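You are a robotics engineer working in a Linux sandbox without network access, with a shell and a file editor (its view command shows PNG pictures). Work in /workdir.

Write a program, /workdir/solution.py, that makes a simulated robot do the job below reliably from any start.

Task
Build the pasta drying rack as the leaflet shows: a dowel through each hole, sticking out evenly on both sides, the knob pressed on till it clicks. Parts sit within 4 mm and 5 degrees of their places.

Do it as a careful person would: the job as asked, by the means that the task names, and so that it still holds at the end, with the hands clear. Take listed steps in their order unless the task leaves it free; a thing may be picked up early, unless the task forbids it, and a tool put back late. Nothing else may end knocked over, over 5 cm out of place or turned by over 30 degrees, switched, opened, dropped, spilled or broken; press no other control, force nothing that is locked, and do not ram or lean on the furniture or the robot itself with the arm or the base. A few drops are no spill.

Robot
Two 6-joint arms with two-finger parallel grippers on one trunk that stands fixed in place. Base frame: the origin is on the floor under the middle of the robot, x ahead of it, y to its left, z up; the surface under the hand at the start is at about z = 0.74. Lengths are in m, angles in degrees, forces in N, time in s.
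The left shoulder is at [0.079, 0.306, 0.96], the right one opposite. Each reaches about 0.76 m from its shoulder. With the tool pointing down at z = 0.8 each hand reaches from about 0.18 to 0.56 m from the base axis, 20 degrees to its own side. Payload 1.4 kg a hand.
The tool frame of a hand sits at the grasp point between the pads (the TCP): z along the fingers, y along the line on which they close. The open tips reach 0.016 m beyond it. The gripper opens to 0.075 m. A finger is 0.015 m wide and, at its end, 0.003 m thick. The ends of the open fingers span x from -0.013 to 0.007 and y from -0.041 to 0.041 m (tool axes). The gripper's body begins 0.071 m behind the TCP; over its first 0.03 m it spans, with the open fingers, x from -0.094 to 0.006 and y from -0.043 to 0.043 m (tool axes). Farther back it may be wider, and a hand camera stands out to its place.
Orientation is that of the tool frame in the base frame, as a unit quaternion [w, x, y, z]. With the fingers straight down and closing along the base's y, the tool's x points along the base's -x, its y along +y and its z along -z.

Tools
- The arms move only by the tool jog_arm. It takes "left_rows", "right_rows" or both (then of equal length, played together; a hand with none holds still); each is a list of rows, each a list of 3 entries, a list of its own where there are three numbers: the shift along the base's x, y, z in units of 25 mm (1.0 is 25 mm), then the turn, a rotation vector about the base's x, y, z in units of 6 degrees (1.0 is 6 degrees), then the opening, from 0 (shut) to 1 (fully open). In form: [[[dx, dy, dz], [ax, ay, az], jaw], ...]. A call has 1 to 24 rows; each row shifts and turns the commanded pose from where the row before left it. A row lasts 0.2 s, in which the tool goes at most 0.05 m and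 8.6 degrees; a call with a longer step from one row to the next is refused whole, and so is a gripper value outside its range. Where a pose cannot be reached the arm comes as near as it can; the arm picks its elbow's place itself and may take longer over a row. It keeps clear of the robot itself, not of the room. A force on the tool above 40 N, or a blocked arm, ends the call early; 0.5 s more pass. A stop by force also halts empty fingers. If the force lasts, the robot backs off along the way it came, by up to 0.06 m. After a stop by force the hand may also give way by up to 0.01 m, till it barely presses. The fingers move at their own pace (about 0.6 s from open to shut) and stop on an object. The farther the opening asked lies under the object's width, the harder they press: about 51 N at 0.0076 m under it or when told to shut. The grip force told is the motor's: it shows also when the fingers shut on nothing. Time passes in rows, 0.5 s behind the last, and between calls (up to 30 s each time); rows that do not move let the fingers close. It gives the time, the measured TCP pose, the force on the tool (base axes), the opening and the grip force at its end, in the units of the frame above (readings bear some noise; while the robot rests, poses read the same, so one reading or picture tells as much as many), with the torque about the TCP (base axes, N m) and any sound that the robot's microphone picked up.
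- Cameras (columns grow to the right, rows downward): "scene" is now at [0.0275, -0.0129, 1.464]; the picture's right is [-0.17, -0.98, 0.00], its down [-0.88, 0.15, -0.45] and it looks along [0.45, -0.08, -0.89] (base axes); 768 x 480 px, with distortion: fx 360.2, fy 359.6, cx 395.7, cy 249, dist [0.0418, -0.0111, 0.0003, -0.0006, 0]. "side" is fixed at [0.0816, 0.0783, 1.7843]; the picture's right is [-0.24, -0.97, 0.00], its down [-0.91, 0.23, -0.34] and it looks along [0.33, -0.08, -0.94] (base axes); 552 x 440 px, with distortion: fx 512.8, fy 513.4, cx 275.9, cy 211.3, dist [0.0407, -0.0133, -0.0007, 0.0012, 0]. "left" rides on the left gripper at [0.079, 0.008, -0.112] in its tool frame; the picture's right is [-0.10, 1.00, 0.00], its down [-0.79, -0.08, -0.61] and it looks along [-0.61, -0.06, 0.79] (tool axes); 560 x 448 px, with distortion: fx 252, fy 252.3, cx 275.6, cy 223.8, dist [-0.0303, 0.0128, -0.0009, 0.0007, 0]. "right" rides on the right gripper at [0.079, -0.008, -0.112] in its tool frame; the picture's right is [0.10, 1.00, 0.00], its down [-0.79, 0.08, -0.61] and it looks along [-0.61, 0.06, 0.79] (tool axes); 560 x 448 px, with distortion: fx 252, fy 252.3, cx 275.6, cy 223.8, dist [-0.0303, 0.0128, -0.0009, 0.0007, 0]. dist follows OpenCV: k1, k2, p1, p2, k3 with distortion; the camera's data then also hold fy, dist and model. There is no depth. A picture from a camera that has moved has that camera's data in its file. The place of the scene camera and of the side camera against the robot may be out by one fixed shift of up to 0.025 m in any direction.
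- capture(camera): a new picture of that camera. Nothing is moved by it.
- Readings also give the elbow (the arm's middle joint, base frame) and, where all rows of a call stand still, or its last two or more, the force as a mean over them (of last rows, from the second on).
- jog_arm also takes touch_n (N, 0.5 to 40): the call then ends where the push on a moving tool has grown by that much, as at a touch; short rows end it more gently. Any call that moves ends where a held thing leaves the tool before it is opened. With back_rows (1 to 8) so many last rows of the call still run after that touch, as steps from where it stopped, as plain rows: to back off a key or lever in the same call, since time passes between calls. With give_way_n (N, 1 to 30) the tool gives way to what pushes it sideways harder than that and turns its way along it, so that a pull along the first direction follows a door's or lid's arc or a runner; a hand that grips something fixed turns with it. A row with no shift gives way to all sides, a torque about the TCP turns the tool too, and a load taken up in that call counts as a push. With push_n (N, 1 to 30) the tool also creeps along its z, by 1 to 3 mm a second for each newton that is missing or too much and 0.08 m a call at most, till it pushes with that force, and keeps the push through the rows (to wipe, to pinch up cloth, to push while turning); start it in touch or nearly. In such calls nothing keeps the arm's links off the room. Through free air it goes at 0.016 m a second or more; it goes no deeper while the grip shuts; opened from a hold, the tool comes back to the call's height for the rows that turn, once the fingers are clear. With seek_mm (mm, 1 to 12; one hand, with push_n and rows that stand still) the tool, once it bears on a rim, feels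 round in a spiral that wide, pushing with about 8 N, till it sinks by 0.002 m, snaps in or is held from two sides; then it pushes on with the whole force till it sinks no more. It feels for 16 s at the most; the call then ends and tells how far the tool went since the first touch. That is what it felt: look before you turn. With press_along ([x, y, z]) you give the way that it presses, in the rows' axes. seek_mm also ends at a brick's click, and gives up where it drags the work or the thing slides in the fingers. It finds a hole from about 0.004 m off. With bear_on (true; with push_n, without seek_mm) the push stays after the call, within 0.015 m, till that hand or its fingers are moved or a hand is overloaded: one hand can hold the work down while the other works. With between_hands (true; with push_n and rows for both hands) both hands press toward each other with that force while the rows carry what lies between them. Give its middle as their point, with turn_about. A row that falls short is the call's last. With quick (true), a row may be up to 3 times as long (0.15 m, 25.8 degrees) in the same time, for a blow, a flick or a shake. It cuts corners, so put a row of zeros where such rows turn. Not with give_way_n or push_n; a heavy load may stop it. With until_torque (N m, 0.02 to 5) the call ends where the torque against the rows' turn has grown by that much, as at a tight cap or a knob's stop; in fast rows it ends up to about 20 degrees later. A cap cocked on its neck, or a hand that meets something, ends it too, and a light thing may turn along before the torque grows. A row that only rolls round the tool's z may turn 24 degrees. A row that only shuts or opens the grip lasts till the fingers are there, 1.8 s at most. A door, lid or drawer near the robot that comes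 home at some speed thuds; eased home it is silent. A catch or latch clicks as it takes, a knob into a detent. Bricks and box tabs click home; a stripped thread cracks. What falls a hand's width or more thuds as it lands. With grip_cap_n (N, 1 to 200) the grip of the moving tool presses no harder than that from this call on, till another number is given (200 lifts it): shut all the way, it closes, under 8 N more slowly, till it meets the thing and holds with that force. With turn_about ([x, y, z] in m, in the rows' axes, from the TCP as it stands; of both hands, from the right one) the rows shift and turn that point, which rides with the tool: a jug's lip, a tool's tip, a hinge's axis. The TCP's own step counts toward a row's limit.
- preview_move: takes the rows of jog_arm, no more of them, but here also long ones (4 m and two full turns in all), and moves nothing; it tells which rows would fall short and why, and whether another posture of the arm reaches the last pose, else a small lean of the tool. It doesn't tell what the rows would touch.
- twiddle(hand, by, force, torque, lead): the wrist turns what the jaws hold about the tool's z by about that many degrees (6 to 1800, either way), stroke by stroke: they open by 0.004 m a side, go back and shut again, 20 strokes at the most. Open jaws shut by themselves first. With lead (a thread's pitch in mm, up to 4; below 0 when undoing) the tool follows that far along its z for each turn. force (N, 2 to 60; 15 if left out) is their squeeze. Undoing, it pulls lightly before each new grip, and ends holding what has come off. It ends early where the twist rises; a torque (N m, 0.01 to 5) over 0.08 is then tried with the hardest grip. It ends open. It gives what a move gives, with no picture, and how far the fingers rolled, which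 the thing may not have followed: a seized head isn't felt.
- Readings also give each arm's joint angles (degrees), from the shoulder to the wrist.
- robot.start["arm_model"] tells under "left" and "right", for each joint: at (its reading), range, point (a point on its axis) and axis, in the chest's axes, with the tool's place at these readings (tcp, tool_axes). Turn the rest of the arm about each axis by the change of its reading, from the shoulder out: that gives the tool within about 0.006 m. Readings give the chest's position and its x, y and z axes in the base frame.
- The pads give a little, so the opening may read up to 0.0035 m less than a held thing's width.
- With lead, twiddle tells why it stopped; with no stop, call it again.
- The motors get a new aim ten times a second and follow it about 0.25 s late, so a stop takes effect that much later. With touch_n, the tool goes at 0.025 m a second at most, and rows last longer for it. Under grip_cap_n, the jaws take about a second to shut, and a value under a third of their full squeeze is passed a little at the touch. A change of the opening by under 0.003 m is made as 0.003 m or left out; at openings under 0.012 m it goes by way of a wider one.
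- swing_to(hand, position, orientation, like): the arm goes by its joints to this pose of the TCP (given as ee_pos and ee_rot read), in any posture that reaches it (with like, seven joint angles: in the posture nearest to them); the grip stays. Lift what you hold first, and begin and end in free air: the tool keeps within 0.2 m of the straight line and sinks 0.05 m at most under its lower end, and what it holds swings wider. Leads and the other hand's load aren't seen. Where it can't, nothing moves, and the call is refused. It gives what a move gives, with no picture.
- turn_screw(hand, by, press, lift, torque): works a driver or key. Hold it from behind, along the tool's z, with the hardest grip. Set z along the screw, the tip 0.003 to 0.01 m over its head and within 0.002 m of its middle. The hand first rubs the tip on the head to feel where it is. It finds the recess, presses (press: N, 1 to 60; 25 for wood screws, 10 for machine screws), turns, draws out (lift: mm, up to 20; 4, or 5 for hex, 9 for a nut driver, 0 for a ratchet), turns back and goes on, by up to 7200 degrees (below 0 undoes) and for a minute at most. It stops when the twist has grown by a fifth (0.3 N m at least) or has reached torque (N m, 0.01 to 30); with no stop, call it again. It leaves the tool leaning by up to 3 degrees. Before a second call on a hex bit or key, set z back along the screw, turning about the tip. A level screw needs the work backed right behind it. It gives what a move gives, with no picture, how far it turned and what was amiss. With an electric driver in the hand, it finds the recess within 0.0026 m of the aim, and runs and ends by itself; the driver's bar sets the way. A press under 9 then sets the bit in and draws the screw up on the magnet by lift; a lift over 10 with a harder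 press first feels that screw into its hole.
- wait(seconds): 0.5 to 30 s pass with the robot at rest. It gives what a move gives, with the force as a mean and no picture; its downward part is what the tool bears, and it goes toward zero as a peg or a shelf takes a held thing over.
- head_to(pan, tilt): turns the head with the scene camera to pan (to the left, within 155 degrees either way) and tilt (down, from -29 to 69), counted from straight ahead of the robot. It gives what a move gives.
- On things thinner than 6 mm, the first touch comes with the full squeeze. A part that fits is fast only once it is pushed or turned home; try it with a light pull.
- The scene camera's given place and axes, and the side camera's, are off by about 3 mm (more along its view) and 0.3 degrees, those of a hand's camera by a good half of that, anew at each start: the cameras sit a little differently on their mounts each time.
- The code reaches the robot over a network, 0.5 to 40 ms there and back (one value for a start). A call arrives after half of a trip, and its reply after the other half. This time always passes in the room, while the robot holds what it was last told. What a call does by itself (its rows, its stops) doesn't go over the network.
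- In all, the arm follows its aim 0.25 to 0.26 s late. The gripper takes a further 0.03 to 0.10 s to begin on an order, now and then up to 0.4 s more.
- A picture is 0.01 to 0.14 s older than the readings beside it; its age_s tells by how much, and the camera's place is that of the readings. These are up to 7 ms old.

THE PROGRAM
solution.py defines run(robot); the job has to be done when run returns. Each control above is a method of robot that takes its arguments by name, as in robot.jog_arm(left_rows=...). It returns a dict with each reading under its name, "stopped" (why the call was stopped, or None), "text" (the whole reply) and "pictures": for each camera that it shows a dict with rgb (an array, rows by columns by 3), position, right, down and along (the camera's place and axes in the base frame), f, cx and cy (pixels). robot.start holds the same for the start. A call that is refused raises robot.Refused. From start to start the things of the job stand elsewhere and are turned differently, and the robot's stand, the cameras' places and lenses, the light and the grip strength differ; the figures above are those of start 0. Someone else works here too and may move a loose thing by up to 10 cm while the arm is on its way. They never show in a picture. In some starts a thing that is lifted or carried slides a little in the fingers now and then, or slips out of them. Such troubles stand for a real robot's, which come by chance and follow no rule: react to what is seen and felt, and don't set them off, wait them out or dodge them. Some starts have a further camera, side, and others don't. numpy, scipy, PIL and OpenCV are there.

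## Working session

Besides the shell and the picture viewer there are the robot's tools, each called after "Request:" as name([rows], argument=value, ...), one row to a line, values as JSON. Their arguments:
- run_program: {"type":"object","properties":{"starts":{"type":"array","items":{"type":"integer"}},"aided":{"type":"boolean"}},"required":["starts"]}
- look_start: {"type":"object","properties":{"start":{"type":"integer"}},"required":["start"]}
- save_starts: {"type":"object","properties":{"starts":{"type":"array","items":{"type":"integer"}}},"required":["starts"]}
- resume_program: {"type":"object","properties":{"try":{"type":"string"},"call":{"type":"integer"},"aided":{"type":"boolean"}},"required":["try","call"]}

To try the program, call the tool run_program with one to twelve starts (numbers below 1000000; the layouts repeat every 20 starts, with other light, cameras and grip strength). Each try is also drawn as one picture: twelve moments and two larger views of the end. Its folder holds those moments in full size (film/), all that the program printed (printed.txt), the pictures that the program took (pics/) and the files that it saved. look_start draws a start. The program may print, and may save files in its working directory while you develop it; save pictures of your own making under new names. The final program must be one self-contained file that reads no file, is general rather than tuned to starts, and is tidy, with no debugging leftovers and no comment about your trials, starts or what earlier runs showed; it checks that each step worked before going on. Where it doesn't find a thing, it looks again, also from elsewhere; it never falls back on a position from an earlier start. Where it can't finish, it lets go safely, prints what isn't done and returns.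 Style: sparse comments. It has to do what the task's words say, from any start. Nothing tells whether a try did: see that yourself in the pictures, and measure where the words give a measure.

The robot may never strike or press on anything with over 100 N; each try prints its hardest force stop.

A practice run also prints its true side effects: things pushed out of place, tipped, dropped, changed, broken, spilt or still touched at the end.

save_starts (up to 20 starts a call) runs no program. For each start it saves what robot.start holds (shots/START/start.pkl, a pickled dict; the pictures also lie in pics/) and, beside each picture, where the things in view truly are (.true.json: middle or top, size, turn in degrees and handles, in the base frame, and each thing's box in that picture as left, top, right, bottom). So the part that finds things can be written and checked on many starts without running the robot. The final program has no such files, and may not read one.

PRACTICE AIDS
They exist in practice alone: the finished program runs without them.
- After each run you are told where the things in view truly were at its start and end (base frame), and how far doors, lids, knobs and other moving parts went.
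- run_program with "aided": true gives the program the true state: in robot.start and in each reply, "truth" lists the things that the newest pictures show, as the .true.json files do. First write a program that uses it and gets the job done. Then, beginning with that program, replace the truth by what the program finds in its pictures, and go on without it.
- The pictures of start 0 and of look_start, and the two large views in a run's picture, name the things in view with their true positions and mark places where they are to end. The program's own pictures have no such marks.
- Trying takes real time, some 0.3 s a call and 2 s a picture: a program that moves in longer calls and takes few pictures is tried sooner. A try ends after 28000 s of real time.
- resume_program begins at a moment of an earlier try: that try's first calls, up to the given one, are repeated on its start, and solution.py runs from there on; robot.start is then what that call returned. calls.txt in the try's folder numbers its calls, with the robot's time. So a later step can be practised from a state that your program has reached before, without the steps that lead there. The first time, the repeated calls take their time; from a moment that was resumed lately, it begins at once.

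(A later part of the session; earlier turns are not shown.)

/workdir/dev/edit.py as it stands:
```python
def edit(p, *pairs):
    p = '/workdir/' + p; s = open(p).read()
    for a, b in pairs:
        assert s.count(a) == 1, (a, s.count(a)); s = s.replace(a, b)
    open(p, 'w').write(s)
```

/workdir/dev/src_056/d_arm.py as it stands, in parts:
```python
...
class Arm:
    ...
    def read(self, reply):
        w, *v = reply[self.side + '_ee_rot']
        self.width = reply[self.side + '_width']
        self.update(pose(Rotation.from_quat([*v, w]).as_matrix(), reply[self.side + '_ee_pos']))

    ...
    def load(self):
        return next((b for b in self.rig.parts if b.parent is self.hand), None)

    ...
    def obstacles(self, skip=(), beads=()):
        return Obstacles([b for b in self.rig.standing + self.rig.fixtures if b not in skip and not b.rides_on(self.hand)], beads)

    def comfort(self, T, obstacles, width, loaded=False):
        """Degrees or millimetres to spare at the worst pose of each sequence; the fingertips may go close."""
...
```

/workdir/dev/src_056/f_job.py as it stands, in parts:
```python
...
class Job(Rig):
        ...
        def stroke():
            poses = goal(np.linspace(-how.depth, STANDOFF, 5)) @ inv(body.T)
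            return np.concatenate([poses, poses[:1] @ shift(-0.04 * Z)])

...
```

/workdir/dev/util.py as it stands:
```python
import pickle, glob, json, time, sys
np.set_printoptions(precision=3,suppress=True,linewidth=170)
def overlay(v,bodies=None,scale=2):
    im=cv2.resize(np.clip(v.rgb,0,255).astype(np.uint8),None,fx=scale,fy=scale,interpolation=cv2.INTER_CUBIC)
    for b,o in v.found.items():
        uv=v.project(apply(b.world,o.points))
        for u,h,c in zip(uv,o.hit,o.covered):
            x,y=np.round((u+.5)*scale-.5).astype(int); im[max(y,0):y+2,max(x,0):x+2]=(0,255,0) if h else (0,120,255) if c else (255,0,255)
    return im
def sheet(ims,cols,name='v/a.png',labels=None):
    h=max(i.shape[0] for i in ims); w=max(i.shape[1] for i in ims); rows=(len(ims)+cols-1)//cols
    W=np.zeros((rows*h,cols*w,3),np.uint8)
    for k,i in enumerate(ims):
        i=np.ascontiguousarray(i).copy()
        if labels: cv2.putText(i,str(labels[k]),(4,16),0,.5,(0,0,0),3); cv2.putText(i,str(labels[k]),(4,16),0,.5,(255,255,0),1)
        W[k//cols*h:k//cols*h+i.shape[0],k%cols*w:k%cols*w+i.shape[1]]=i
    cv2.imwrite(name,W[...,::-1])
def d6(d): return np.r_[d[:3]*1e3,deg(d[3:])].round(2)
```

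Request:
run_program(starts=[22,23,25,26,27,28,11,13,15], aided=true)

```text
start 22: the program crashed; ended at 175 s after 112 calls; force stops 0; side effects: rack post is still touched; picture: runs/057_start22/film.png
truly, at the start (base frame, m): rack foot middle [0.26, -0.149, 0.755], turned -175.0 degrees; rack post middle [0.327, -0.03, 0.754], turned -91.0 degrees; long dowel middle [0.297, 0.177, 0.757], turned -2.0 degrees; long dowel middle [0.295, 0.137, 0.757], turned -2.0 degrees; long dowel middle [0.287, -0.33, 0.757], turned -5.0 degrees; long dowel middle [0.284, -0.37, 0.757], turned -5.0 degrees; long dowel middle [0.293, 0.097, 0.757], turned -2.0 degrees; long dowel middle [0.292, 0.058, 0.757], turned -2.0 degrees; long dowel middle [0.281, -0.41, 0.757], turned -5.0 degrees; long dowel middle [0.278, -0.449, 0.757], turned -5.0 degrees; red knob middle [0.396, -0.23, 0.756], turned 64.0 degrees; dowel rest middle [0.294, 0.118, 0.748], turned -92.0 degrees; dowel rest middle [0.283, -0.389, 0.748], turned -95.0 degrees; long peppermint stick middle [0.415, 0.246, 0.758], turned -90.0 degrees; leaflet middle [0.585, -0.16, 0.873], turned -91.0 degrees; short peppermint stick middle [0.27, 0.362, 0.769], turned -90.0 degrees
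truly, at the end (base frame, m): rack foot middle [0.302, -0.181, 0.755], turned 135.0 degrees; rack post middle [0.301, -0.181, 0.932], turned 136.0 degrees; long dowel middle [0.297, 0.177, 0.757], turned -2.0 degrees; long dowel middle [0.295, 0.137, 0.757], turned -2.0 degrees; long dowel middle [0.287, -0.33, 0.757], turned -5.0 degrees; long dowel middle [0.284, -0.37, 0.757], turned -5.0 degrees; long dowel middle [0.293, 0.097, 0.757], turned -2.0 degrees; long dowel middle [0.292, 0.058, 0.757], turned -2.0 degrees; long dowel middle [0.281, -0.41, 0.757], turned -5.0 degrees; long dowel middle [0.278, -0.449, 0.757], turned -5.0 degrees; red knob middle [0.439, -0.147, 0.756], turned 80.0 degrees; dowel rest middle [0.283, -0.389, 0.748], turned -95.0 degrees; leaflet middle [0.585, -0.16, 0.873], turned -91.0 degrees; dowel rest middle [0.294, 0.118, 0.748], turned -92.0 degrees
Traceback (most recent call last):
  File "solution.py", line 2110, in run
    try: job.build()
         ~~~~~~~~~^^
  File "solution.py", line 1902, in build
    self.attempt(self.set_post)
    ~~~~~~~~~~~~^^^^^^^^^^^^^^^
  File "solution.py", line 1957, in <lambda>
    setattr(cls, name, lambda self, *a, **k: f(old, self, *a, **k))
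                                             ~^^^^^^^^^^^^^^^^^^^^
  File "solution.py", line 2099, in _
    r = old(self, logged, *a)
  File "solution.py", line 1873, in attempt
    return step(*arguments)
  File "solution.py", line 2096, in logged
    try: return step(*a)
                ~~~~^^^^
  File "solution.py", line 1697, in set_post
    self.enter(plan, self.foot, [(-0.003, 0), (0, 0.07)])
    ~~~~~~~~~~^^^^^^^^^^^^^^^^^^^^^^^^^^^^^^^^^^^^^^^^^^^
  File "solution.py", line 1957, in <lambda>
    setattr(cls, name, lambda self, *a, **k: f(old, self, *a, **k))
                                             ~^^^^^^^^^^^^^^^^^^^^
  File "solution.py", line 2037, in _
    r = old(self, plan, host, sights); log(' entered', d6(gap(plan.body.world, host.world @ plan.seat))); return r
  File "solution.py", line 1622, in enter
    entered = line_up() and approach() and stir_in()
              ~~~~~~~^^
  File "solution.py", line 1596, in line_up
    if arm.comfort(stroke(), arm.obstacles(), how.opening) < -4:
       ~~~~~~~~~~~^^^^^^^^^^^^^^^^^^^^^^^^^^^^^^^^^^^^^^^^
  File "solution.py", line 877, in comfort
    spare[good] = np.minimum(spare[good], 1000 * room.min(-1))
    ~~~~~^^^^^^
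TypeError: 'numpy.float64' object does not support item assignment

start 23: the program crashed; ended at 148 s after 86 calls; force stops 0; side effects: rack post is still touched; picture: runs/057_start23/film.png
truly, at the start (base frame, m): rack foot middle [0.301, -0.052, 0.755], turned 84.0 degrees; rack post middle [0.351, 0.07, 0.754], turned -90.0 degrees; long dowel middle [0.338, 0.28, 0.757], turned 5.0 degrees; long dowel middle [0.341, 0.24, 0.757], turned 5.0 degrees; long dowel middle [0.323, -0.192, 0.757], turned 10.0 degrees; long dowel middle [0.331, -0.231, 0.757], turned 10.0 degrees; long dowel middle [0.345, 0.2, 0.757], turned 5.0 degrees; long dowel middle [0.349, 0.162, 0.757], turned 5.0 degrees; long dowel middle [0.338, -0.27, 0.757], turned 10.0 degrees; long dowel middle [0.345, -0.309, 0.757], turned 10.0 degrees; red knob middle [0.459, -0.069, 0.756], turned -160.0 degrees; dowel rest middle [0.343, 0.221, 0.748], turned -85.0 degrees; dowel rest middle [0.334, -0.25, 0.748], turned -80.0 degrees; long peppermint stick middle [0.465, 0.346, 0.758], turned -90.0 degrees; leaflet middle [0.623, -0.073, 0.873], turned -89.0 degrees; short peppermint stick middle [0.32, 0.462, 0.769], turned -90.0 degrees
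truly, at the end (base frame, m): rack foot middle [0.328, -0.066, 0.755], turned 46.0 degrees; rack post middle [0.324, -0.065, 0.927], turned -135.0 degrees; long dowel middle [0.338, 0.28, 0.757], turned 5.0 degrees; long dowel middle [0.341, 0.24, 0.757], turned 5.0 degrees; long dowel middle [0.323, -0.192, 0.757], turned 10.0 degrees; long dowel middle [0.331, -0.231, 0.757], turned 10.0 degrees; long dowel middle [0.345, 0.2, 0.757], turned 5.0 degrees; long dowel middle [0.349, 0.162, 0.757], turned 5.0 degrees; long dowel middle [0.338, -0.27, 0.757], turned 10.0 degrees; long dowel middle [0.345, -0.309, 0.757], turned 10.0 degrees; red knob middle [0.459, -0.069, 0.756], turned -160.0 degrees; dowel rest middle [0.334, -0.25, 0.748], turned -80.0 degrees; leaflet middle [0.623, -0.073, 0.873], turned -89.0 degrees; dowel rest middle [0.343, 0.221, 0.748], turned -85.0 degrees
Traceback (most recent call last):
  File "solution.py", line 2110, in run
    try: job.build()
         ~~~~~~~~~^^
  File "solution.py", line 1902, in build
    self.attempt(self.set_post)
    ~~~~~~~~~~~~^^^^^^^^^^^^^^^
  File "solution.py", line 1957, in <lambda>
    setattr(cls, name, lambda self, *a, **k: f(old, self, *a, **k))
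                                             ~^^^^^^^^^^^^^^^^^^^^
  File "solution.py", line 2099, in _
    r = old(self, logged, *a)
  File "solution.py", line 1873, in attempt
    return step(*arguments)
  File "solution.py", line 2096, in logged
    try: return step(*a)
                ~~~~^^^^
  File "solution.py", line 1697, in set_post
    self.enter(plan, self.foot, [(-0.003, 0), (0, 0.07)])
    ~~~~~~~~~~^^^^^^^^^^^^^^^^^^^^^^^^^^^^^^^^^^^^^^^^^^^
  File "solution.py", line 1957, in <lambda>
    setattr(cls, name, lambda self, *a, **k: f(old, self, *a, **k))
                                             ~^^^^^^^^^^^^^^^^^^^^
  File "solution.py", line 2037, in _
    r = old(self, plan, host, sights); log(' entered', d6(gap(plan.body.world, host.world @ plan.seat))); return r
  File "solution.py", line 1622, in enter
    entered = line_up() and approach() and stir_in()
              ~~~~~~~^^
  File "solution.py", line 1596, in line_up
    if arm.comfort(stroke(), arm.obstacles(), how.opening) < -4:
       ~~~~~~~~~~~^^^^^^^^^^^^^^^^^^^^^^^^^^^^^^^^^^^^^^^^
  File "solution.py", line 877, in comfort
    spare[good] = np.minimum(spare[good], 1000 * room.min(-1))
    ~~~~~^^^^^^
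TypeError: 'numpy.float64' object does not support item assignment

start 25: the program crashed; ended at 182 s after 114 calls; force stops 0; side effects: rack post is still touched; picture: runs/057_start25/film.png
truly, at the start (base frame, m): rack foot middle [0.368, -0.112, 0.755], turned -90.0 degrees; rack post middle [0.298, 0.03, 0.754], turned -91.0 degrees; long dowel middle [0.269, 0.208, 0.757], turned 5.0 degrees; long dowel middle [0.272, 0.168, 0.757], turned 5.0 degrees; long dowel middle [0.319, -0.316, 0.757], turned -1.0 degrees; long dowel middle [0.319, -0.356, 0.757], turned -1.0 degrees; long dowel middle [0.276, 0.128, 0.757], turned 5.0 degrees; long dowel middle [0.28, 0.089, 0.757], turned 5.0 degrees; long dowel middle [0.318, -0.396, 0.757], turned -1.0 degrees; long dowel middle [0.317, -0.435, 0.757], turned -1.0 degrees; red knob middle [0.269, -0.143, 0.756], turned 103.0 degrees; dowel rest middle [0.318, -0.375, 0.748], turned -91.0 degrees; dowel rest middle [0.274, 0.148, 0.748], turned -85.0 degrees; long peppermint stick middle [0.415, 0.296, 0.758], turned -90.0 degrees; leaflet middle [0.581, -0.101, 0.873], turned -87.0 degrees; short peppermint stick middle [0.27, 0.412, 0.769], turned -90.0 degrees
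truly, at the end (base frame, m): rack foot middle [0.298, -0.124, 0.755], turned -136.0 degrees; rack post middle [0.293, -0.122, 0.925], turned -138.0 degrees; long dowel middle [0.269, 0.208, 0.757], turned 5.0 degrees; long dowel middle [0.272, 0.168, 0.757], turned 5.0 degrees; long dowel middle [0.319, -0.316, 0.757], turned -1.0 degrees; long dowel middle [0.319, -0.356, 0.757], turned -1.0 degrees; long dowel middle [0.276, 0.128, 0.757], turned 5.0 degrees; long dowel middle [0.28, 0.089, 0.757], turned 5.0 degrees; long dowel middle [0.318, -0.396, 0.757], turned -1.0 degrees; long dowel middle [0.317, -0.435, 0.757], turned -1.0 degrees; red knob middle [0.301, -0.26, 0.756], turned 58.0 degrees; dowel rest middle [0.318, -0.375, 0.748], turned -91.0 degrees; leaflet middle [0.581, -0.101, 0.873], turned -87.0 degrees; dowel rest middle [0.274, 0.148, 0.748], turned -85.0 degrees
Traceback (most recent call last):
  File "solution.py", line 2110, in run
    try: job.build()
         ~~~~~~~~~^^
  File "solution.py", line 1902, in build
    self.attempt(self.set_post)
    ~~~~~~~~~~~~^^^^^^^^^^^^^^^
  File "solution.py", line 1957, in <lambda>
    setattr(cls, name, lambda self, *a, **k: f(old, self, *a, **k))
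                                             ~^^^^^^^^^^^^^^^^^^^^
  File "solution.py", line 2099, in _
    r = old(self, logged, *a)
  File "solution.py", line 1873, in attempt
    return step(*arguments)
  File "solution.py", line 2096, in logged
    try: return step(*a)
                ~~~~^^^^
  File "solution.py", line 1697, in set_post
    self.enter(plan, self.foot, [(-0.003, 0), (0, 0.07)])
    ~~~~~~~~~~^^^^^^^^^^^^^^^^^^^^^^^^^^^^^^^^^^^^^^^^^^^
  File "solution.py", line 1957, in <lambda>
    setattr(cls, name, lambda self, *a, **k: f(old, self, *a, **k))
                                             ~^^^^^^^^^^^^^^^^^^^^
  File "solution.py", line 2037, in _
    r = old(self, plan, host, sights); log(' entered', d6(gap(plan.body.world, host.world @ plan.seat))); return r
  File "solution.py", line 1622, in enter
    entered = line_up() and approach() and stir_in()
              ~~~~~~~^^
  File "solution.py", line 1596, in line_up
    if arm.comfort(stroke(), arm.obstacles(), how.opening) < -4:
       ~~~~~~~~~~~^^^^^^^^^^^^^^^^^^^^^^^^^^^^^^^^^^^^^^^^
  File "solution.py", line 877, in comfort
    spare[good] = np.minimum(spare[good], 1000 * room.min(-1))
    ~~~~~^^^^^^
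TypeError: 'numpy.float64' object does not support item assignment

start 26: the program crashed; ended at 177 s after 113 calls; force stops 0; side effects: rack post is still touched; picture: runs/057_start26/film.png
truly, at the start (base frame, m): rack foot middle [0.382, -0.107, 0.755], turned -85.0 degrees; rack post middle [0.354, 0.026, 0.754], turned -93.0 degrees; long dowel middle [0.359, 0.215, 0.757], turned 3.0 degrees; long dowel middle [0.362, 0.175, 0.757], turned 3.0 degrees; long dowel middle [0.327, -0.285, 0.757], turned -6.0 degrees; long dowel middle [0.323, -0.324, 0.757], turned -6.0 degrees; long dowel middle [0.364, 0.135, 0.757], turned 3.0 degrees; long dowel middle [0.367, 0.096, 0.757], turned 3.0 degrees; long dowel middle [0.319, -0.364, 0.757], turned -6.0 degrees; long dowel middle [0.314, -0.403, 0.757], turned -6.0 degrees; red knob middle [0.259, -0.117, 0.756], turned 31.0 degrees; dowel rest middle [0.321, -0.344, 0.748], turned -96.0 degrees; dowel rest middle [0.363, 0.155, 0.748], turned -87.0 degrees; leaflet middle [0.624, -0.123, 0.873], turned -89.0 degrees; long peppermint stick middle [0.465, 0.296, 0.758], turned -90.0 degrees; short peppermint stick middle [0.27, 0.412, 0.769], turned -90.0 degrees
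truly, at the end (base frame, m): rack foot middle [0.344, -0.124, 0.755], turned -135.0 degrees; rack post middle [0.341, -0.123, 0.924], turned -136.0 degrees; long dowel middle [0.359, 0.215, 0.757], turned 3.0 degrees; long dowel middle [0.362, 0.175, 0.757], turned 3.0 degrees; long dowel middle [0.327, -0.285, 0.757], turned -6.0 degrees; long dowel middle [0.323, -0.324, 0.757], turned -6.0 degrees; long dowel middle [0.364, 0.135, 0.757], turned 3.0 degrees; long dowel middle [0.367, 0.096, 0.757], turned 3.0 degrees; long dowel middle [0.319, -0.364, 0.757], turned -6.0 degrees; long dowel middle [0.314, -0.403, 0.757], turned -6.0 degrees; red knob middle [0.462, -0.255, 0.756], turned 31.0 degrees; dowel rest middle [0.321, -0.344, 0.748], turned -96.0 degrees; leaflet middle [0.624, -0.123, 0.873], turned -89.0 degrees; dowel rest middle [0.363, 0.155, 0.748], turned -87.0 degrees
Traceback (most recent call last):
  File "solution.py", line 2110, in run
    try: job.build()
         ~~~~~~~~~^^
  File "solution.py", line 1902, in build
    self.attempt(self.set_post)
    ~~~~~~~~~~~~^^^^^^^^^^^^^^^
  File "solution.py", line 1957, in <lambda>
    setattr(cls, name, lambda self, *a, **k: f(old, self, *a, **k))
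                                             ~^^^^^^^^^^^^^^^^^^^^
  File "solution.py", line 2099, in _
    r = old(self, logged, *a)
  File "solution.py", line 1873, in attempt
    return step(*arguments)
  File "solution.py", line 2096, in logged
    try: return step(*a)
                ~~~~^^^^
  File "solution.py", line 1697, in set_post
    self.enter(plan, self.foot, [(-0.003, 0), (0, 0.07)])
    ~~~~~~~~~~^^^^^^^^^^^^^^^^^^^^^^^^^^^^^^^^^^^^^^^^^^^
  File "solution.py", line 1957, in <lambda>
    setattr(cls, name, lambda self, *a, **k: f(old, self, *a, **k))
                                             ~^^^^^^^^^^^^^^^^^^^^
  File "solution.py", line 2037, in _
    r = old(self, plan, host, sights); log(' entered', d6(gap(plan.body.world, host.world @ plan.seat))); return r
  File "solution.py", line 1622, in enter
    entered = line_up() and approach() and stir_in()
              ~~~~~~~^^
  File "solution.py", line 1596, in line_up
    if arm.comfort(stroke(), arm.obstacles(), how.opening) < -4:
       ~~~~~~~~~~~^^^^^^^^^^^^^^^^^^^^^^^^^^^^^^^^^^^^^^^^
  File "solution.py", line 877, in comfort
    spare[good] = np.minimum(spare[good], 1000 * room.min(-1))
    ~~~~~^^^^^^
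TypeError: 'numpy.float64' object does not support item assignment

start 27: the program crashed; ended at 149 s after 87 calls; force stops 0; side effects: rack post is still touched; picture: runs/057_start27/film.png
truly, at the start (base frame, m): rack foot middle [0.282, -0.006, 0.755], turned -84.0 degrees; rack post middle [0.298, 0.127, 0.754], turned -93.0 degrees; long dowel middle [0.272, 0.334, 0.757], turned 5.0 degrees; long dowel middle [0.275, 0.294, 0.757], turned 5.0 degrees; long dowel middle [0.322, -0.209, 0.757], turned 5.0 degrees; long dowel middle [0.325, -0.249, 0.757], turned 5.0 degrees; long dowel middle [0.278, 0.254, 0.757], turned 5.0 degrees; long dowel middle [0.282, 0.215, 0.757], turned 5.0 degrees; long dowel middle [0.328, -0.289, 0.757], turned 5.0 degrees; long dowel middle [0.331, -0.328, 0.757], turned 5.0 degrees; red knob middle [0.326, -0.149, 0.756], turned -175.0 degrees; dowel rest middle [0.277, 0.275, 0.748], turned -85.0 degrees; dowel rest middle [0.327, -0.268, 0.748], turned -85.0 degrees; leaflet middle [0.579, 0.045, 0.873], turned -93.0 degrees; long peppermint stick middle [0.415, 0.396, 0.758], turned -90.0 degrees; gingerbread roof middle [0.415, 0.481, 0.755], turned -90.0 degrees
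truly, at the end (base frame, m): rack foot middle [0.3, -0.026, 0.755], turned -135.0 degrees; rack post middle [0.299, -0.023, 0.926], turned -136.0 degrees; long dowel middle [0.272, 0.334, 0.757], turned 5.0 degrees; long dowel middle [0.275, 0.294, 0.757], turned 5.0 degrees; long dowel middle [0.322, -0.209, 0.757], turned 5.0 degrees; long dowel middle [0.325, -0.249, 0.757], turned 5.0 degrees; long dowel middle [0.278, 0.254, 0.757], turned 5.0 degrees; long dowel middle [0.282, 0.215, 0.757], turned 5.0 degrees; long dowel middle [0.328, -0.289, 0.757], turned 5.0 degrees; long dowel middle [0.331, -0.328, 0.757], turned 5.0 degrees; red knob middle [0.326, -0.149, 0.756], turned -175.0 degrees; dowel rest middle [0.327, -0.268, 0.748], turned -85.0 degrees; leaflet middle [0.579, 0.045, 0.873], turned -93.0 degrees; dowel rest middle [0.277, 0.275, 0.748], turned -85.0 degrees
Traceback (most recent call last):
  File "solution.py", line 2110, in run
    try: job.build()
         ~~~~~~~~~^^
  File "solution.py", line 1902, in build
    self.attempt(self.set_post)
    ~~~~~~~~~~~~^^^^^^^^^^^^^^^
  File "solution.py", line 1957, in <lambda>
    setattr(cls, name, lambda self, *a, **k: f(old, self, *a, **k))
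                                             ~^^^^^^^^^^^^^^^^^^^^
  File "solution.py", line 2099, in _
    r = old(self, logged, *a)
  File "solution.py", line 1873, in attempt
    return step(*arguments)
  File "solution.py", line 2096, in logged
    try: return step(*a)
                ~~~~^^^^
  File "solution.py", line 1697, in set_post
    self.enter(plan, self.foot, [(-0.003, 0), (0, 0.07)])
    ~~~~~~~~~~^^^^^^^^^^^^^^^^^^^^^^^^^^^^^^^^^^^^^^^^^^^
  File "solution.py", line 1957, in <lambda>
    setattr(cls, name, lambda self, *a, **k: f(old, self, *a, **k))
                                             ~^^^^^^^^^^^^^^^^^^^^
  File "solution.py", line 2037, in _
    r = old(self, plan, host, sights); log(' entered', d6(gap(plan.body.world, host.world @ plan.seat))); return r
  File "solution.py", line 1622, in enter
    entered = line_up() and approach() and stir_in()
              ~~~~~~~^^
  File "solution.py", line 1596, in line_up
    if arm.comfort(stroke(), arm.obstacles(), how.opening) < -4:
       ~~~~~~~~~~~^^^^^^^^^^^^^^^^^^^^^^^^^^^^^^^^^^^^^^^^
  File "solution.py", line 877, in comfort
    spare[good] = np.minimum(spare[good], 1000 * room.min(-1))
    ~~~~~^^^^^^
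TypeError: 'numpy.float64' object does not support item assignment

start 28: the program crashed; ended at 192 s after 118 calls; force stops 0; side effects: rack post is still touched; picture: runs/057_start28/film.png
truly, at the start (base frame, m): rack foot middle [0.44, -0.035, 0.755], turned -89.0 degrees; rack post middle [0.39, 0.114, 0.754], turned -88.0 degrees; long dowel middle [0.384, 0.305, 0.757], turned 6.0 degrees; long dowel middle [0.388, 0.265, 0.757], turned 6.0 degrees; long dowel middle [0.422, -0.185, 0.757], turned -2.0 degrees; long dowel middle [0.421, -0.225, 0.757], turned -2.0 degrees; long dowel middle [0.392, 0.225, 0.757], turned 6.0 degrees; long dowel middle [0.396, 0.187, 0.757], turned 6.0 degrees; long dowel middle [0.42, -0.265, 0.757], turned -2.0 degrees; long dowel middle [0.418, -0.304, 0.757], turned -2.0 degrees; red knob middle [0.336, -0.035, 0.756], turned 110.0 degrees; dowel rest middle [0.42, -0.244, 0.748], turned -92.0 degrees; dowel rest middle [0.39, 0.246, 0.748], turned -84.0 degrees; leaflet middle [0.679, -0.017, 0.873], turned -89.0 degrees
truly, at the end (base frame, m): rack foot middle [0.398, -0.038, 0.755], turned -136.0 degrees; rack post middle [0.397, -0.034, 0.927], turned -136.0 degrees; long dowel middle [0.384, 0.305, 0.757], turned 6.0 degrees; long dowel middle [0.388, 0.265, 0.757], turned 6.0 degrees; long dowel middle [0.422, -0.185, 0.757], turned -2.0 degrees; long dowel middle [0.421, -0.225, 0.757], turned -2.0 degrees; long dowel middle [0.392, 0.225, 0.757], turned 6.0 degrees; long dowel middle [0.396, 0.187, 0.757], turned 6.0 degrees; long dowel middle [0.42, -0.265, 0.757], turned -2.0 degrees; long dowel middle [0.418, -0.304, 0.757], turned -2.0 degrees; red knob middle [0.255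, -0.038, 0.756], turned 64.0 degrees; dowel rest middle [0.42, -0.244, 0.748], turned -92.0 degrees; leaflet middle [0.679, -0.017, 0.873], turned -89.0 degrees; dowel rest middle [0.39, 0.246, 0.748], turned -84.0 degrees
Traceback (most recent call last):
  File "solution.py", line 2110, in run
    try: job.build()
         ~~~~~~~~~^^
  File "solution.py", line 1902, in build
    self.attempt(self.set_post)
    ~~~~~~~~~~~~^^^^^^^^^^^^^^^
  File "solution.py", line 1957, in <lambda>
    setattr(cls, name, lambda self, *a, **k: f(old, self, *a, **k))
                                             ~^^^^^^^^^^^^^^^^^^^^
  File "solution.py", line 2099, in _
    r = old(self, logged, *a)
  File "solution.py", line 1873, in attempt
    return step(*arguments)
  File "solution.py", line 2096, in logged
    try: return step(*a)
                ~~~~^^^^
  File "solution.py", line 1697, in set_post
    self.enter(plan, self.foot, [(-0.003, 0), (0, 0.07)])
    ~~~~~~~~~~^^^^^^^^^^^^^^^^^^^^^^^^^^^^^^^^^^^^^^^^^^^
  File "solution.py", line 1957, in <lambda>
    setattr(cls, name, lambda self, *a, **k: f(old, self, *a, **k))
                                             ~^^^^^^^^^^^^^^^^^^^^
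  File "solution.py", line 2037, in _
    r = old(self, plan, host, sights); log(' entered', d6(gap(plan.body.world, host.world @ plan.seat))); return r
  File "solution.py", line 1622, in enter
    entered = line_up() and approach() and stir_in()
              ~~~~~~~^^
  File "solution.py", line 1596, in line_up
    if arm.comfort(stroke(), arm.obstacles(), how.opening) < -4:
       ~~~~~~~~~~~^^^^^^^^^^^^^^^^^^^^^^^^^^^^^^^^^^^^^^^^
  File "solution.py", line 877, in comfort
    spare[good] = np.minimum(spare[good], 1000 * room.min(-1))
    ~~~~~^^^^^^
TypeError: 'numpy.float64' object does not support item assignment

start 11: the program crashed; ended at 145 s after 88 calls; force stops 0; side effects: rack post is still touched; picture: runs/057_start11/film.png
truly, at the start (base frame, m): rack foot middle [0.305, -0.154, 0.755], turned 22.0 degrees; rack post middle [0.343, -0.019, 0.754], turned -89.0 degrees; long dowel middle [0.377, 0.172, 0.757], turned 2.0 degrees; long dowel middle [0.378, 0.132, 0.757], turned 2.0 degrees; long dowel middle [0.371, -0.354, 0.757], turned -13.0 degrees; long dowel middle [0.363, -0.393, 0.757], turned -13.0 degrees; long dowel middle [0.379, 0.092, 0.757], turned 2.0 degrees; long dowel middle [0.381, 0.053, 0.757], turned 2.0 degrees; long dowel middle [0.354, -0.432, 0.757], turned -13.0 degrees; long dowel middle [0.345, -0.47, 0.757], turned -13.0 degrees; red knob middle [0.446, -0.279, 0.756], turned 130.0 degrees; dowel rest middle [0.379, 0.113, 0.748], turned -88.0 degrees; dowel rest middle [0.358, -0.412, 0.748], turned -103.0 degrees; long peppermint stick middle [0.465, 0.246, 0.758], turned -90.0 degrees; short peppermint stick middle [0.27, 0.362, 0.769], turned -90.0 degrees; short peppermint stick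 middle [0.32, 0.362, 0.769], turned -90.0 degrees
truly, at the end (base frame, m): rack foot middle [0.355, -0.171, 0.755], turned 44.0 degrees; rack post middle [0.357, -0.174, 0.923], turned -137.0 degrees; long dowel middle [0.377, 0.172, 0.757], turned 2.0 degrees; long dowel middle [0.378, 0.132, 0.757], turned 2.0 degrees; long dowel middle [0.371, -0.354, 0.757], turned -13.0 degrees; long dowel middle [0.363, -0.393, 0.757], turned -13.0 degrees; long dowel middle [0.379, 0.092, 0.757], turned 2.0 degrees; long dowel middle [0.381, 0.053, 0.757], turned 2.0 degrees; long dowel middle [0.354, -0.432, 0.757], turned -13.0 degrees; long dowel middle [0.345, -0.47, 0.757], turned -13.0 degrees; red knob middle [0.446, -0.279, 0.756], turned 130.0 degrees; leaflet middle [0.639, -0.145, 0.873], turned -89.0 degrees; dowel rest middle [0.358, -0.412, 0.748], turned -103.0 degrees; dowel rest middle [0.379, 0.113, 0.748], turned -88.0 degrees; long peppermint stick middle [0.465, 0.246, 0.758], turned -90.0 degrees
Traceback (most recent call last):
  File "solution.py", line 2110, in run
    try: job.build()
         ~~~~~~~~~^^
  File "solution.py", line 1902, in build
    self.attempt(self.set_post)
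    ~~~~~~~~~~~~^^^^^^^^^^^^^^^
  File "solution.py", line 1957, in <lambda>
    setattr(cls, name, lambda self, *a, **k: f(old, self, *a, **k))
                                             ~^^^^^^^^^^^^^^^^^^^^
  File "solution.py", line 2099, in _
    r = old(self, logged, *a)
  File "solution.py", line 1873, in attempt
    return step(*arguments)
  File "solution.py", line 2096, in logged
    try: return step(*a)
                ~~~~^^^^
  File "solution.py", line 1697, in set_post
    self.enter(plan, self.foot, [(-0.003, 0), (0, 0.07)])
    ~~~~~~~~~~^^^^^^^^^^^^^^^^^^^^^^^^^^^^^^^^^^^^^^^^^^^
  File "solution.py", line 1957, in <lambda>
    setattr(cls, name, lambda self, *a, **k: f(old, self, *a, **k))
                                             ~^^^^^^^^^^^^^^^^^^^^
  File "solution.py", line 2037, in _
    r = old(self, plan, host, sights); log(' entered', d6(gap(plan.body.world, host.world @ plan.seat))); return r
  File "solution.py", line 1622, in enter
    entered = line_up() and approach() and stir_in()
              ~~~~~~~^^
  File "solution.py", line 1596, in line_up
    if arm.comfort(stroke(), arm.obstacles(), how.opening) < -4:
       ~~~~~~~~~~~^^^^^^^^^^^^^^^^^^^^^^^^^^^^^^^^^^^^^^^^
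  File "solution.py", line 877, in comfort
    spare[good] = np.minimum(spare[good], 1000 * room.min(-1))
    ~~~~~^^^^^^
TypeError: 'numpy.float64' object does not support item assignment

start 13: the program crashed; ended at 165 s after 95 calls; force stops 0; side effects: rack post is still touched; picture: runs/057_start13/film.png
truly, at the start (base frame, m): rack foot middle [0.456, -0.011, 0.755], turned -90.0 degrees; rack post middle [0.38, 0.123, 0.754], turned -94.0 degrees; long dowel middle [0.392, 0.325, 0.757], turned 1.0 degrees; long dowel middle [0.392, 0.285, 0.757], turned 1.0 degrees; long dowel middle [0.453, -0.204, 0.757], turned 6.0 degrees; long dowel middle [0.457, -0.244, 0.757], turned 6.0 degrees; long dowel middle [0.392, 0.245, 0.757], turned 1.0 degrees; long dowel middle [0.393, 0.206, 0.757], turned 1.0 degrees; long dowel middle [0.461, -0.284, 0.757], turned 6.0 degrees; long dowel middle [0.465, -0.323, 0.757], turned 6.0 degrees; red knob middle [0.355, -0.059, 0.756], turned 93.0 degrees; dowel rest middle [0.392, 0.266, 0.748], turned -89.0 degrees; dowel rest middle [0.459, -0.264, 0.748], turned -84.0 degrees; leaflet middle [0.681, 0.053, 0.873], turned -91.0 degrees; long peppermint stick middle [0.515, 0.396, 0.758], turned -90.0 degrees
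truly, at the end (base frame, m): rack foot middle [0.491, -0.03, 0.755], turned -136.0 degrees; rack post middle [0.489, -0.023, 0.922], turned -136.0 degrees; long dowel middle [0.392, 0.325, 0.757], turned 1.0 degrees; long dowel middle [0.392, 0.285, 0.757], turned 1.0 degrees; long dowel middle [0.453, -0.204, 0.757], turned 6.0 degrees; long dowel middle [0.457, -0.244, 0.757], turned 6.0 degrees; long dowel middle [0.392, 0.245, 0.757], turned 1.0 degrees; long dowel middle [0.393, 0.206, 0.757], turned 1.0 degrees; long dowel middle [0.461, -0.284, 0.757], turned 6.0 degrees; long dowel middle [0.465, -0.323, 0.757], turned 6.0 degrees; red knob middle [0.355, -0.059, 0.756], turned 93.0 degrees; dowel rest middle [0.459, -0.264, 0.748], turned -84.0 degrees; leaflet middle [0.693, 0.056, 0.873], turned -90.0 degrees; dowel rest middle [0.392, 0.266, 0.748], turned -89.0 degrees; long peppermint stick middle [0.515, 0.396, 0.758], turned -90.0 degrees
Traceback (most recent call last):
  File "solution.py", line 2110, in run
    try: job.build()
         ~~~~~~~~~^^
  File "solution.py", line 1902, in build
    self.attempt(self.set_post)
    ~~~~~~~~~~~~^^^^^^^^^^^^^^^
  File "solution.py", line 1957, in <lambda>
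    setattr(cls, name, lambda self, *a, **k: f(old, self, *a, **k))
                                             ~^^^^^^^^^^^^^^^^^^^^
  File "solution.py", line 2099, in _
    r = old(self, logged, *a)
  File "solution.py", line 1873, in attempt
    return step(*arguments)
  File "solution.py", line 2096, in logged
    try: return step(*a)
                ~~~~^^^^
  File "solution.py", line 1697, in set_post
    self.enter(plan, self.foot, [(-0.003, 0), (0, 0.07)])
    ~~~~~~~~~~^^^^^^^^^^^^^^^^^^^^^^^^^^^^^^^^^^^^^^^^^^^
  File "solution.py", line 1957, in <lambda>
    setattr(cls, name, lambda self, *a, **k: f(old, self, *a, **k))
                                             ~^^^^^^^^^^^^^^^^^^^^
  File "solution.py", line 2037, in _
    r = old(self, plan, host, sights); log(' entered', d6(gap(plan.body.world, host.world @ plan.seat))); return r
  File "solution.py", line 1622, in enter
    entered = line_up() and approach() and stir_in()
              ~~~~~~~^^
  File "solution.py", line 1596, in line_up
    if arm.comfort(stroke(), arm.obstacles(), how.opening) < -4:
       ~~~~~~~~~~~^^^^^^^^^^^^^^^^^^^^^^^^^^^^^^^^^^^^^^^^
  File "solution.py", line 877, in comfort
    spare[good] = np.minimum(spare[good], 1000 * room.min(-1))
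    ~~~~~^^^^^^
TypeError: 'numpy.float64' object does not support item assignment

start 15: the program crashed; ended at 165 s after 93 calls; force stops 0; side effects: rack post is still touched; picture: runs/057_start15/film.png
truly, at the start (base frame, m): rack foot middle [0.399, -0.017, 0.755], turned -85.0 degrees; rack post middle [0.388, 0.113, 0.754], turned -88.0 degrees; long dowel middle [0.364, 0.318, 0.757], turned -1.0 degrees; long dowel middle [0.364, 0.278, 0.757], turned -1.0 degrees; long dowel middle [0.392, -0.213, 0.757], turned 6.0 degrees; long dowel middle [0.395, -0.253, 0.757], turned 6.0 degrees; long dowel middle [0.363, 0.238, 0.757], turned -1.0 degrees; long dowel middle [0.362, 0.199, 0.757], turned -1.0 degrees; long dowel middle [0.399, -0.293, 0.757], turned 6.0 degrees; long dowel middle [0.403, -0.332, 0.757], turned 6.0 degrees; red knob middle [0.533, -0.047, 0.756], turned 91.0 degrees; dowel rest middle [0.397, -0.272, 0.748], turned -84.0 degrees; dowel rest middle [0.363, 0.258, 0.748], turned -91.0 degrees; leaflet middle [0.684, -0.04, 0.873], turned -92.0 degrees; long peppermint stick middle [0.515, 0.396, 0.758], turned -90.0 degrees; short peppermint stick middle [0.32, 0.512, 0.769], turned -90.0 degrees
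truly, at the end (base frame, m): rack foot middle [0.411, -0.034, 0.755], turned -135.0 degrees; rack post middle [0.407, -0.033, 0.927], turned -135.0 degrees; long dowel middle [0.364, 0.318, 0.757], turned -1.0 degrees; long dowel middle [0.364, 0.278, 0.757], turned -1.0 degrees; long dowel middle [0.392, -0.213, 0.757], turned 6.0 degrees; long dowel middle [0.395, -0.253, 0.757], turned 6.0 degrees; long dowel middle [0.363, 0.238, 0.757], turned -1.0 degrees; long dowel middle [0.362, 0.199, 0.757], turned -1.0 degrees; long dowel middle [0.399, -0.293, 0.757], turned 6.0 degrees; long dowel middle [0.403, -0.332, 0.757], turned 6.0 degrees; red knob middle [0.533, -0.047, 0.756], turned 91.0 degrees; leaflet middle [0.684, -0.04, 0.873], turned -92.0 degrees; dowel rest middle [0.397, -0.272, 0.748], turned -84.0 degrees; dowel rest middle [0.363, 0.258, 0.748], turned -91.0 degrees
Traceback (most recent call last):
  File "solution.py", line 2110, in run
    try: job.build()
         ~~~~~~~~~^^
  File "solution.py", line 1902, in build
    self.attempt(self.set_post)
    ~~~~~~~~~~~~^^^^^^^^^^^^^^^
  File "solution.py", line 1957, in <lambda>
    setattr(cls, name, lambda self, *a, **k: f(old, self, *a, **k))
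                                             ~^^^^^^^^^^^^^^^^^^^^
  File "solution.py", line 2099, in _
    r = old(self, logged, *a)
  File "solution.py", line 1873, in attempt
    return step(*arguments)
  File "solution.py", line 2096, in logged
    try: return step(*a)
                ~~~~^^^^
  File "solution.py", line 1697, in set_post
    self.enter(plan, self.foot, [(-0.003, 0), (0, 0.07)])
    ~~~~~~~~~~^^^^^^^^^^^^^^^^^^^^^^^^^^^^^^^^^^^^^^^^^^^
  File "solution.py", line 1957, in <lambda>
    setattr(cls, name, lambda self, *a, **k: f(old, self, *a, **k))
                                             ~^^^^^^^^^^^^^^^^^^^^
  File "solution.py", line 2037, in _
    r = old(self, plan, host, sights); log(' entered', d6(gap(plan.body.world, host.world @ plan.seat))); return r
  File "solution.py", line 1622, in enter
    entered = line_up() and approach() and stir_in()
              ~~~~~~~^^
  File "solution.py", line 1596, in line_up
    if arm.comfort(stroke(), arm.obstacles(), how.opening) < -4:
       ~~~~~~~~~~~^^^^^^^^^^^^^^^^^^^^^^^^^^^^^^^^^^^^^^^^
  File "solution.py", line 877, in comfort
    spare[good] = np.minimum(spare[good], 1000 * room.min(-1))
    ~~~~~^^^^^^
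TypeError: 'numpy.float64' object does not support item assignment
```

```bash
cd /workdir && python - <<'E'
exec(open('dev/edit.py').read())
edit('src/f_job.py',("if arm.comfort(stroke(), arm.obstacles(), how.opening) < -4:","if arm.comfort(stroke()[None], arm.obstacles(), how.opening)[0] < -4:"))
E
cat runs/057_start13/log.txt; ls runs/057_start13 | head -50
```

```text
   0.0 STEP 1 get_ready
   8.9 checkpoint 1 call 6 cpu 1
   8.9 STEP 2 survey
   8.9   find 0 missing []
   8.9 checkpoint 2 call 7 cpu 18
   8.9 STEP 3 calibrate
  33.0    TRUTH new dowel rest [392. 266. 748.] -89.0 @ pic 1
  72.9    ERR 5 f [6. 5. 1.]
  83.5   see x4 7r f 78/78 p 289/303 d0 125/126 d1 65/86 d2 100/107 d4 7/19 d5 121/126 | moved [ 0.6  0.2 -0.1 -0.   0.   0.2] ASTRAY d4
  93.1 checkpoint 3 call 41 cpu 25
  93.1 STEP 4 furnish
 100.5 checkpoint 4 call 45 cpu 27
 100.5 STEP 5 draw_post_near
 100.5 checkpoint 5 call 45 cpu 27
 100.5 STEP 6 place_foot
 100.5  pick f right grasp 4 comfort 20 [452.15  -4.35 740.68]
 112.0    ERR 10 f [7. 4. 1.]
 113.5    ERR 11 f [7. 4. 1.]
 121.7    ERR 12 13 f [7. 4. 2.]
 121.7  held width 0.0556
 121.7  put f [486.92 -23.18 740.  ]
 124.9    ERR 14 15 f [3. 8. 1.]
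 132.1    TRUTH moved rack foot [456. -11. 755.] -90.0 -> [491. -30. 755.] -136.0 @ pic 16
 132.1    TRUTH moved leaflet [681.  53. 873.] -91.0 -> [693.  56. 873.] -90.0 @ pic 16
 132.1    ERR 16 f [ 3. 10.  0.]
 132.1  put off [-0.4  2.3  0.2  0.   0.  -0.1]
 132.1 checkpoint 6 call 70 cpu 31
 132.1 STEP 7 set_post
 132.1  pick p left grasp 0 comfort 21 [233.5  137.14 754.64]
 143.0    ERR 17 p [  1.  -7. -11.]
 145.5    ERR 18 p [  1.  -7. -11.]
 151.6    ERR 19 20 p [ 2. -5. -8.]
 151.6  held width 0.0280
 151.6  enter p left comfort 27 way [-0.  0. -1.]
 156.7    ERR 21 22 f [3. 9. 0.]
 163.7    ERR 23 f [3. 9. 0.]
calls.txt
ck1.pkl
ck2.pkl
ck3.pkl
ck4.pkl
ck5.pkl
ck6.pkl
film
film.png
log.txt
o000_scene.jpg
o001_left.jpg
o002_left.jpg
o003_left.jpg
o004_left.jpg
o005_right.jpg
o006_right.jpg
o007_right.jpg
o008_right.jpg
o009_scene.jpg
o010_right.jpg
o011_right.jpg
o012_right.jpg
o013_scene.jpg
o014_right.jpg
o015_scene.jpg
o016_right.jpg
o017_left.jpg
o018_left.jpg
o019_left.jpg
o020_scene.jpg
o021_left.jpg
o022_scene.jpg
o023_right.jpg
pics
printed.txt
rec.pkl
solution.py
```

```bash
cd /workdir && python dev/sh.py 057_start13 0.8 2 9 14 15 16 && cat dev/sh.py
```

```text
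import sys,glob,cv2,numpy as np
exec(open('/workdir/dev/util.py').read())
d=glob.glob(f'/workdir/runs/{sys.argv[1]}*')[0]; sc=float(sys.argv[2]); cols=int(sys.argv[3])
fs=[f for n in sys.argv[4:] for f in sorted(glob.glob(f'{d}/o{int(n):02d}_*')+glob.glob(f'{d}/o{int(n):03d}_*'))]
fs=list(dict.fromkeys(fs))
sheet([cv2.resize(cv2.imread(f)[...,::-1],None,fx=sc,fy=sc,interpolation=cv2.INTER_AREA) for f in fs],cols,'/workdir/v/a.png',[f.split('/')[-1] for f in fs])
```

View /workdir/v/a.png

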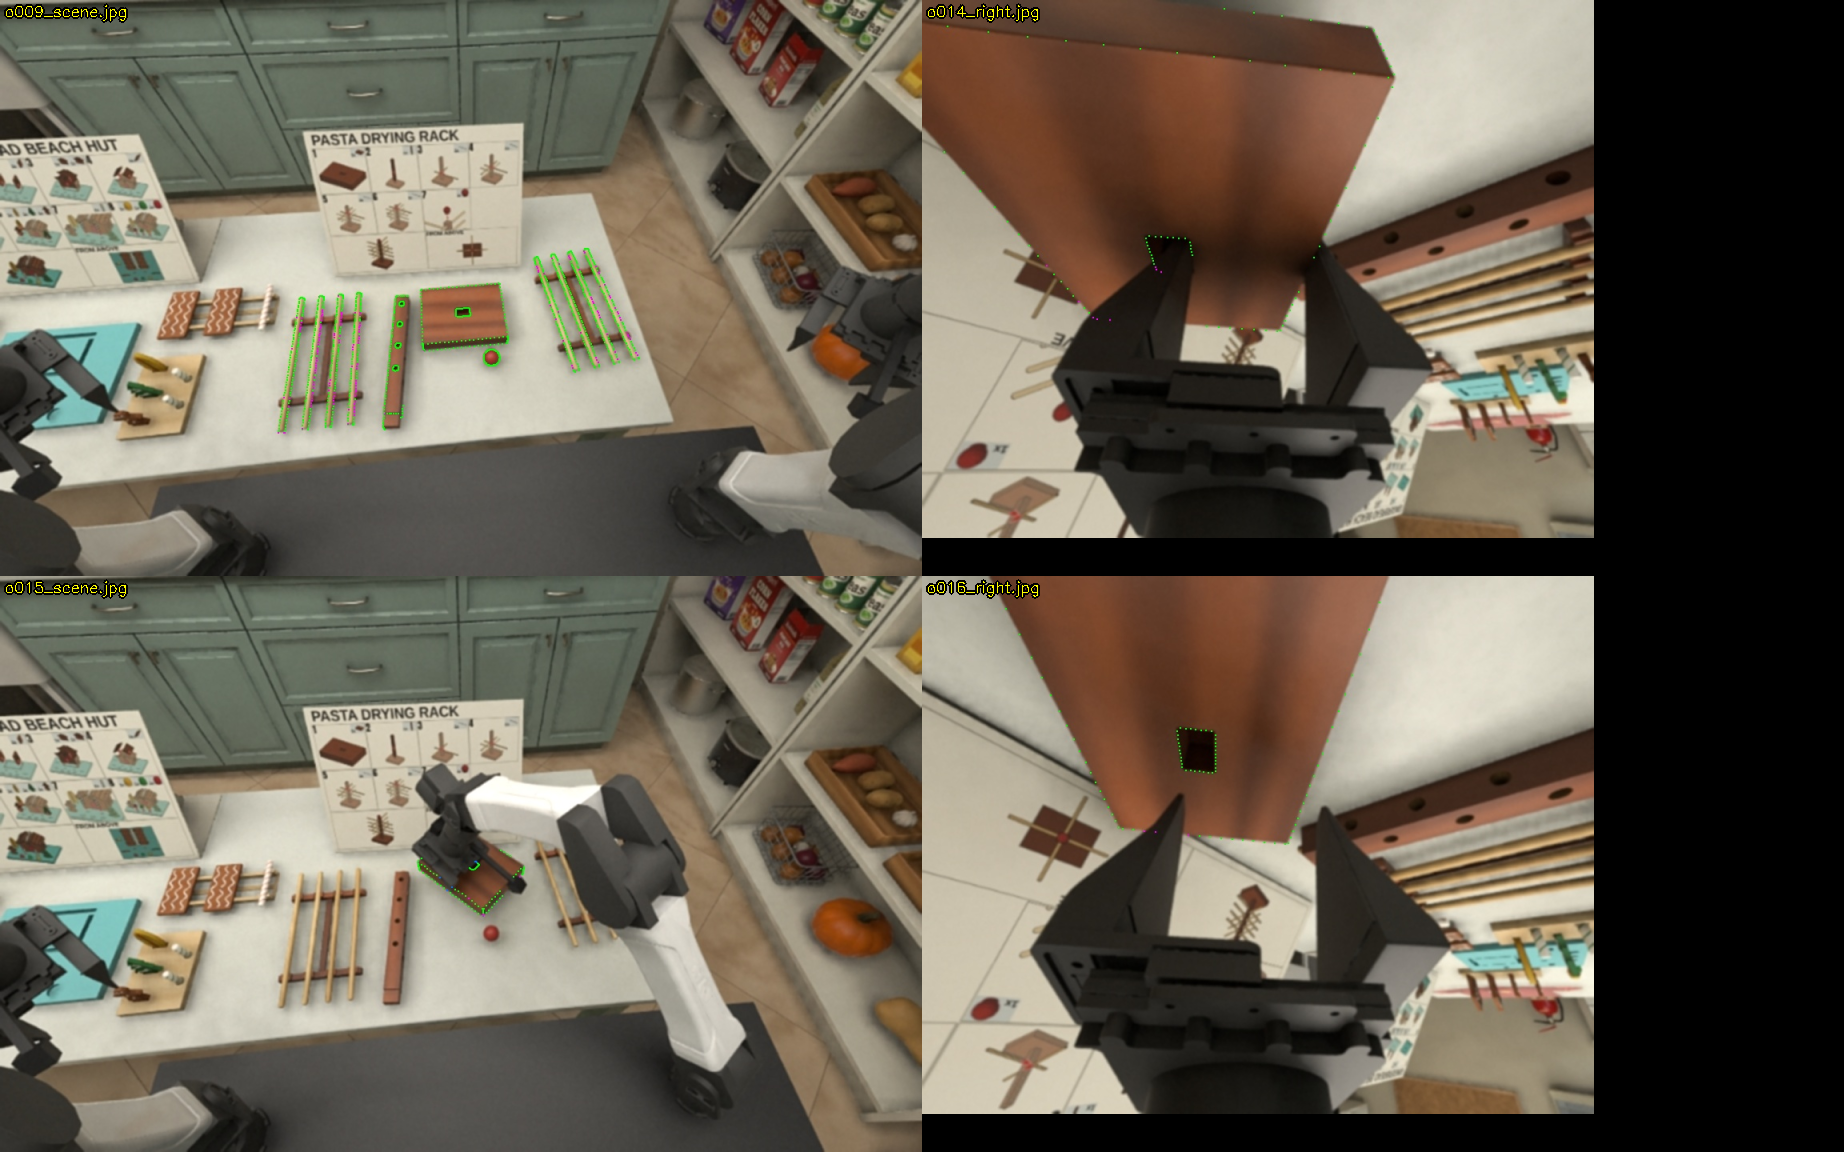

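```bash
cd /workdir && cat dev/an18.py | head -40; python - <<'E'
import json,glob
for s in (13,9,10,17,18,2):
    t=json.load(open(glob.glob(f'/workdir/shots/{s}/pics/*scene.true.json')[0]))
    t=t if isinstance(t,list) else t.get('things',t)
    for o in t:
        if o['name']=='leaflet': print(s,o)
E
```

```text
exec(open('/workdir/dev/off2.py').read())
for n in map(int,sys.argv[1:]):
    j=staged(n); t=time.time(); out=[]
    def move(b,place):
        p=j.plan([b],None,place@HANDLING[b.shape].turns)
        out.append('%s->%s %s%.0f'%(HANDLING[b.shape].name,place[:2,3],p.arm.side[0] if p.arm else '-',p.comfort)); b.T=place
    j.move=move
    try:
        j.draw_post_near(); j.place_foot()
    except Trouble as e: out.append(str(e))
    spot=j.foot.T
    st=steps(j,spot,j.first)
    p=j.plan([j.post],j.foot,SEATED); j.post.parent,j.post.T=j.foot,p.seat
    j.clear_knob()
    print('%2d front %.3f yaw %4.0f post %.0f knob %.0f %.0fs |'%(n,j.front,deg(np.arctan2(spot[1,0],spot[0,0])),p.comfort,j.knob_comfort(spot,j.knob.T),time.time()-t),'; '.join(out),'\n      ',st,flush=True)
13 {'name': 'leaflet', 'centre': [0.681, 0.053, 0.873], 'size': [0.42, 0.193, 0.265], 'yaw': -91.0, 'tilt': 0, 'foot_top_z': [0.74, 1.005], 'box': [289, 58, 481, 193]}
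18 {'name': 'leaflet', 'centre': [0.725, -0.076, 0.873], 'size': [0.42, 0.193, 0.265], 'yaw': -91.0, 'tilt': 0, 'foot_top_z': [0.74, 1.005], 'box': [326, 83, 489, 200]}
2 {'name': 'leaflet', 'centre': [0.585, -0.16, 0.873], 'size': [0.42, 0.193, 0.265], 'yaw': -91.0, 'tilt': 0, 'foot_top_z': [0.74, 1.005], 'box': [249, -3, 464, 174]}
```

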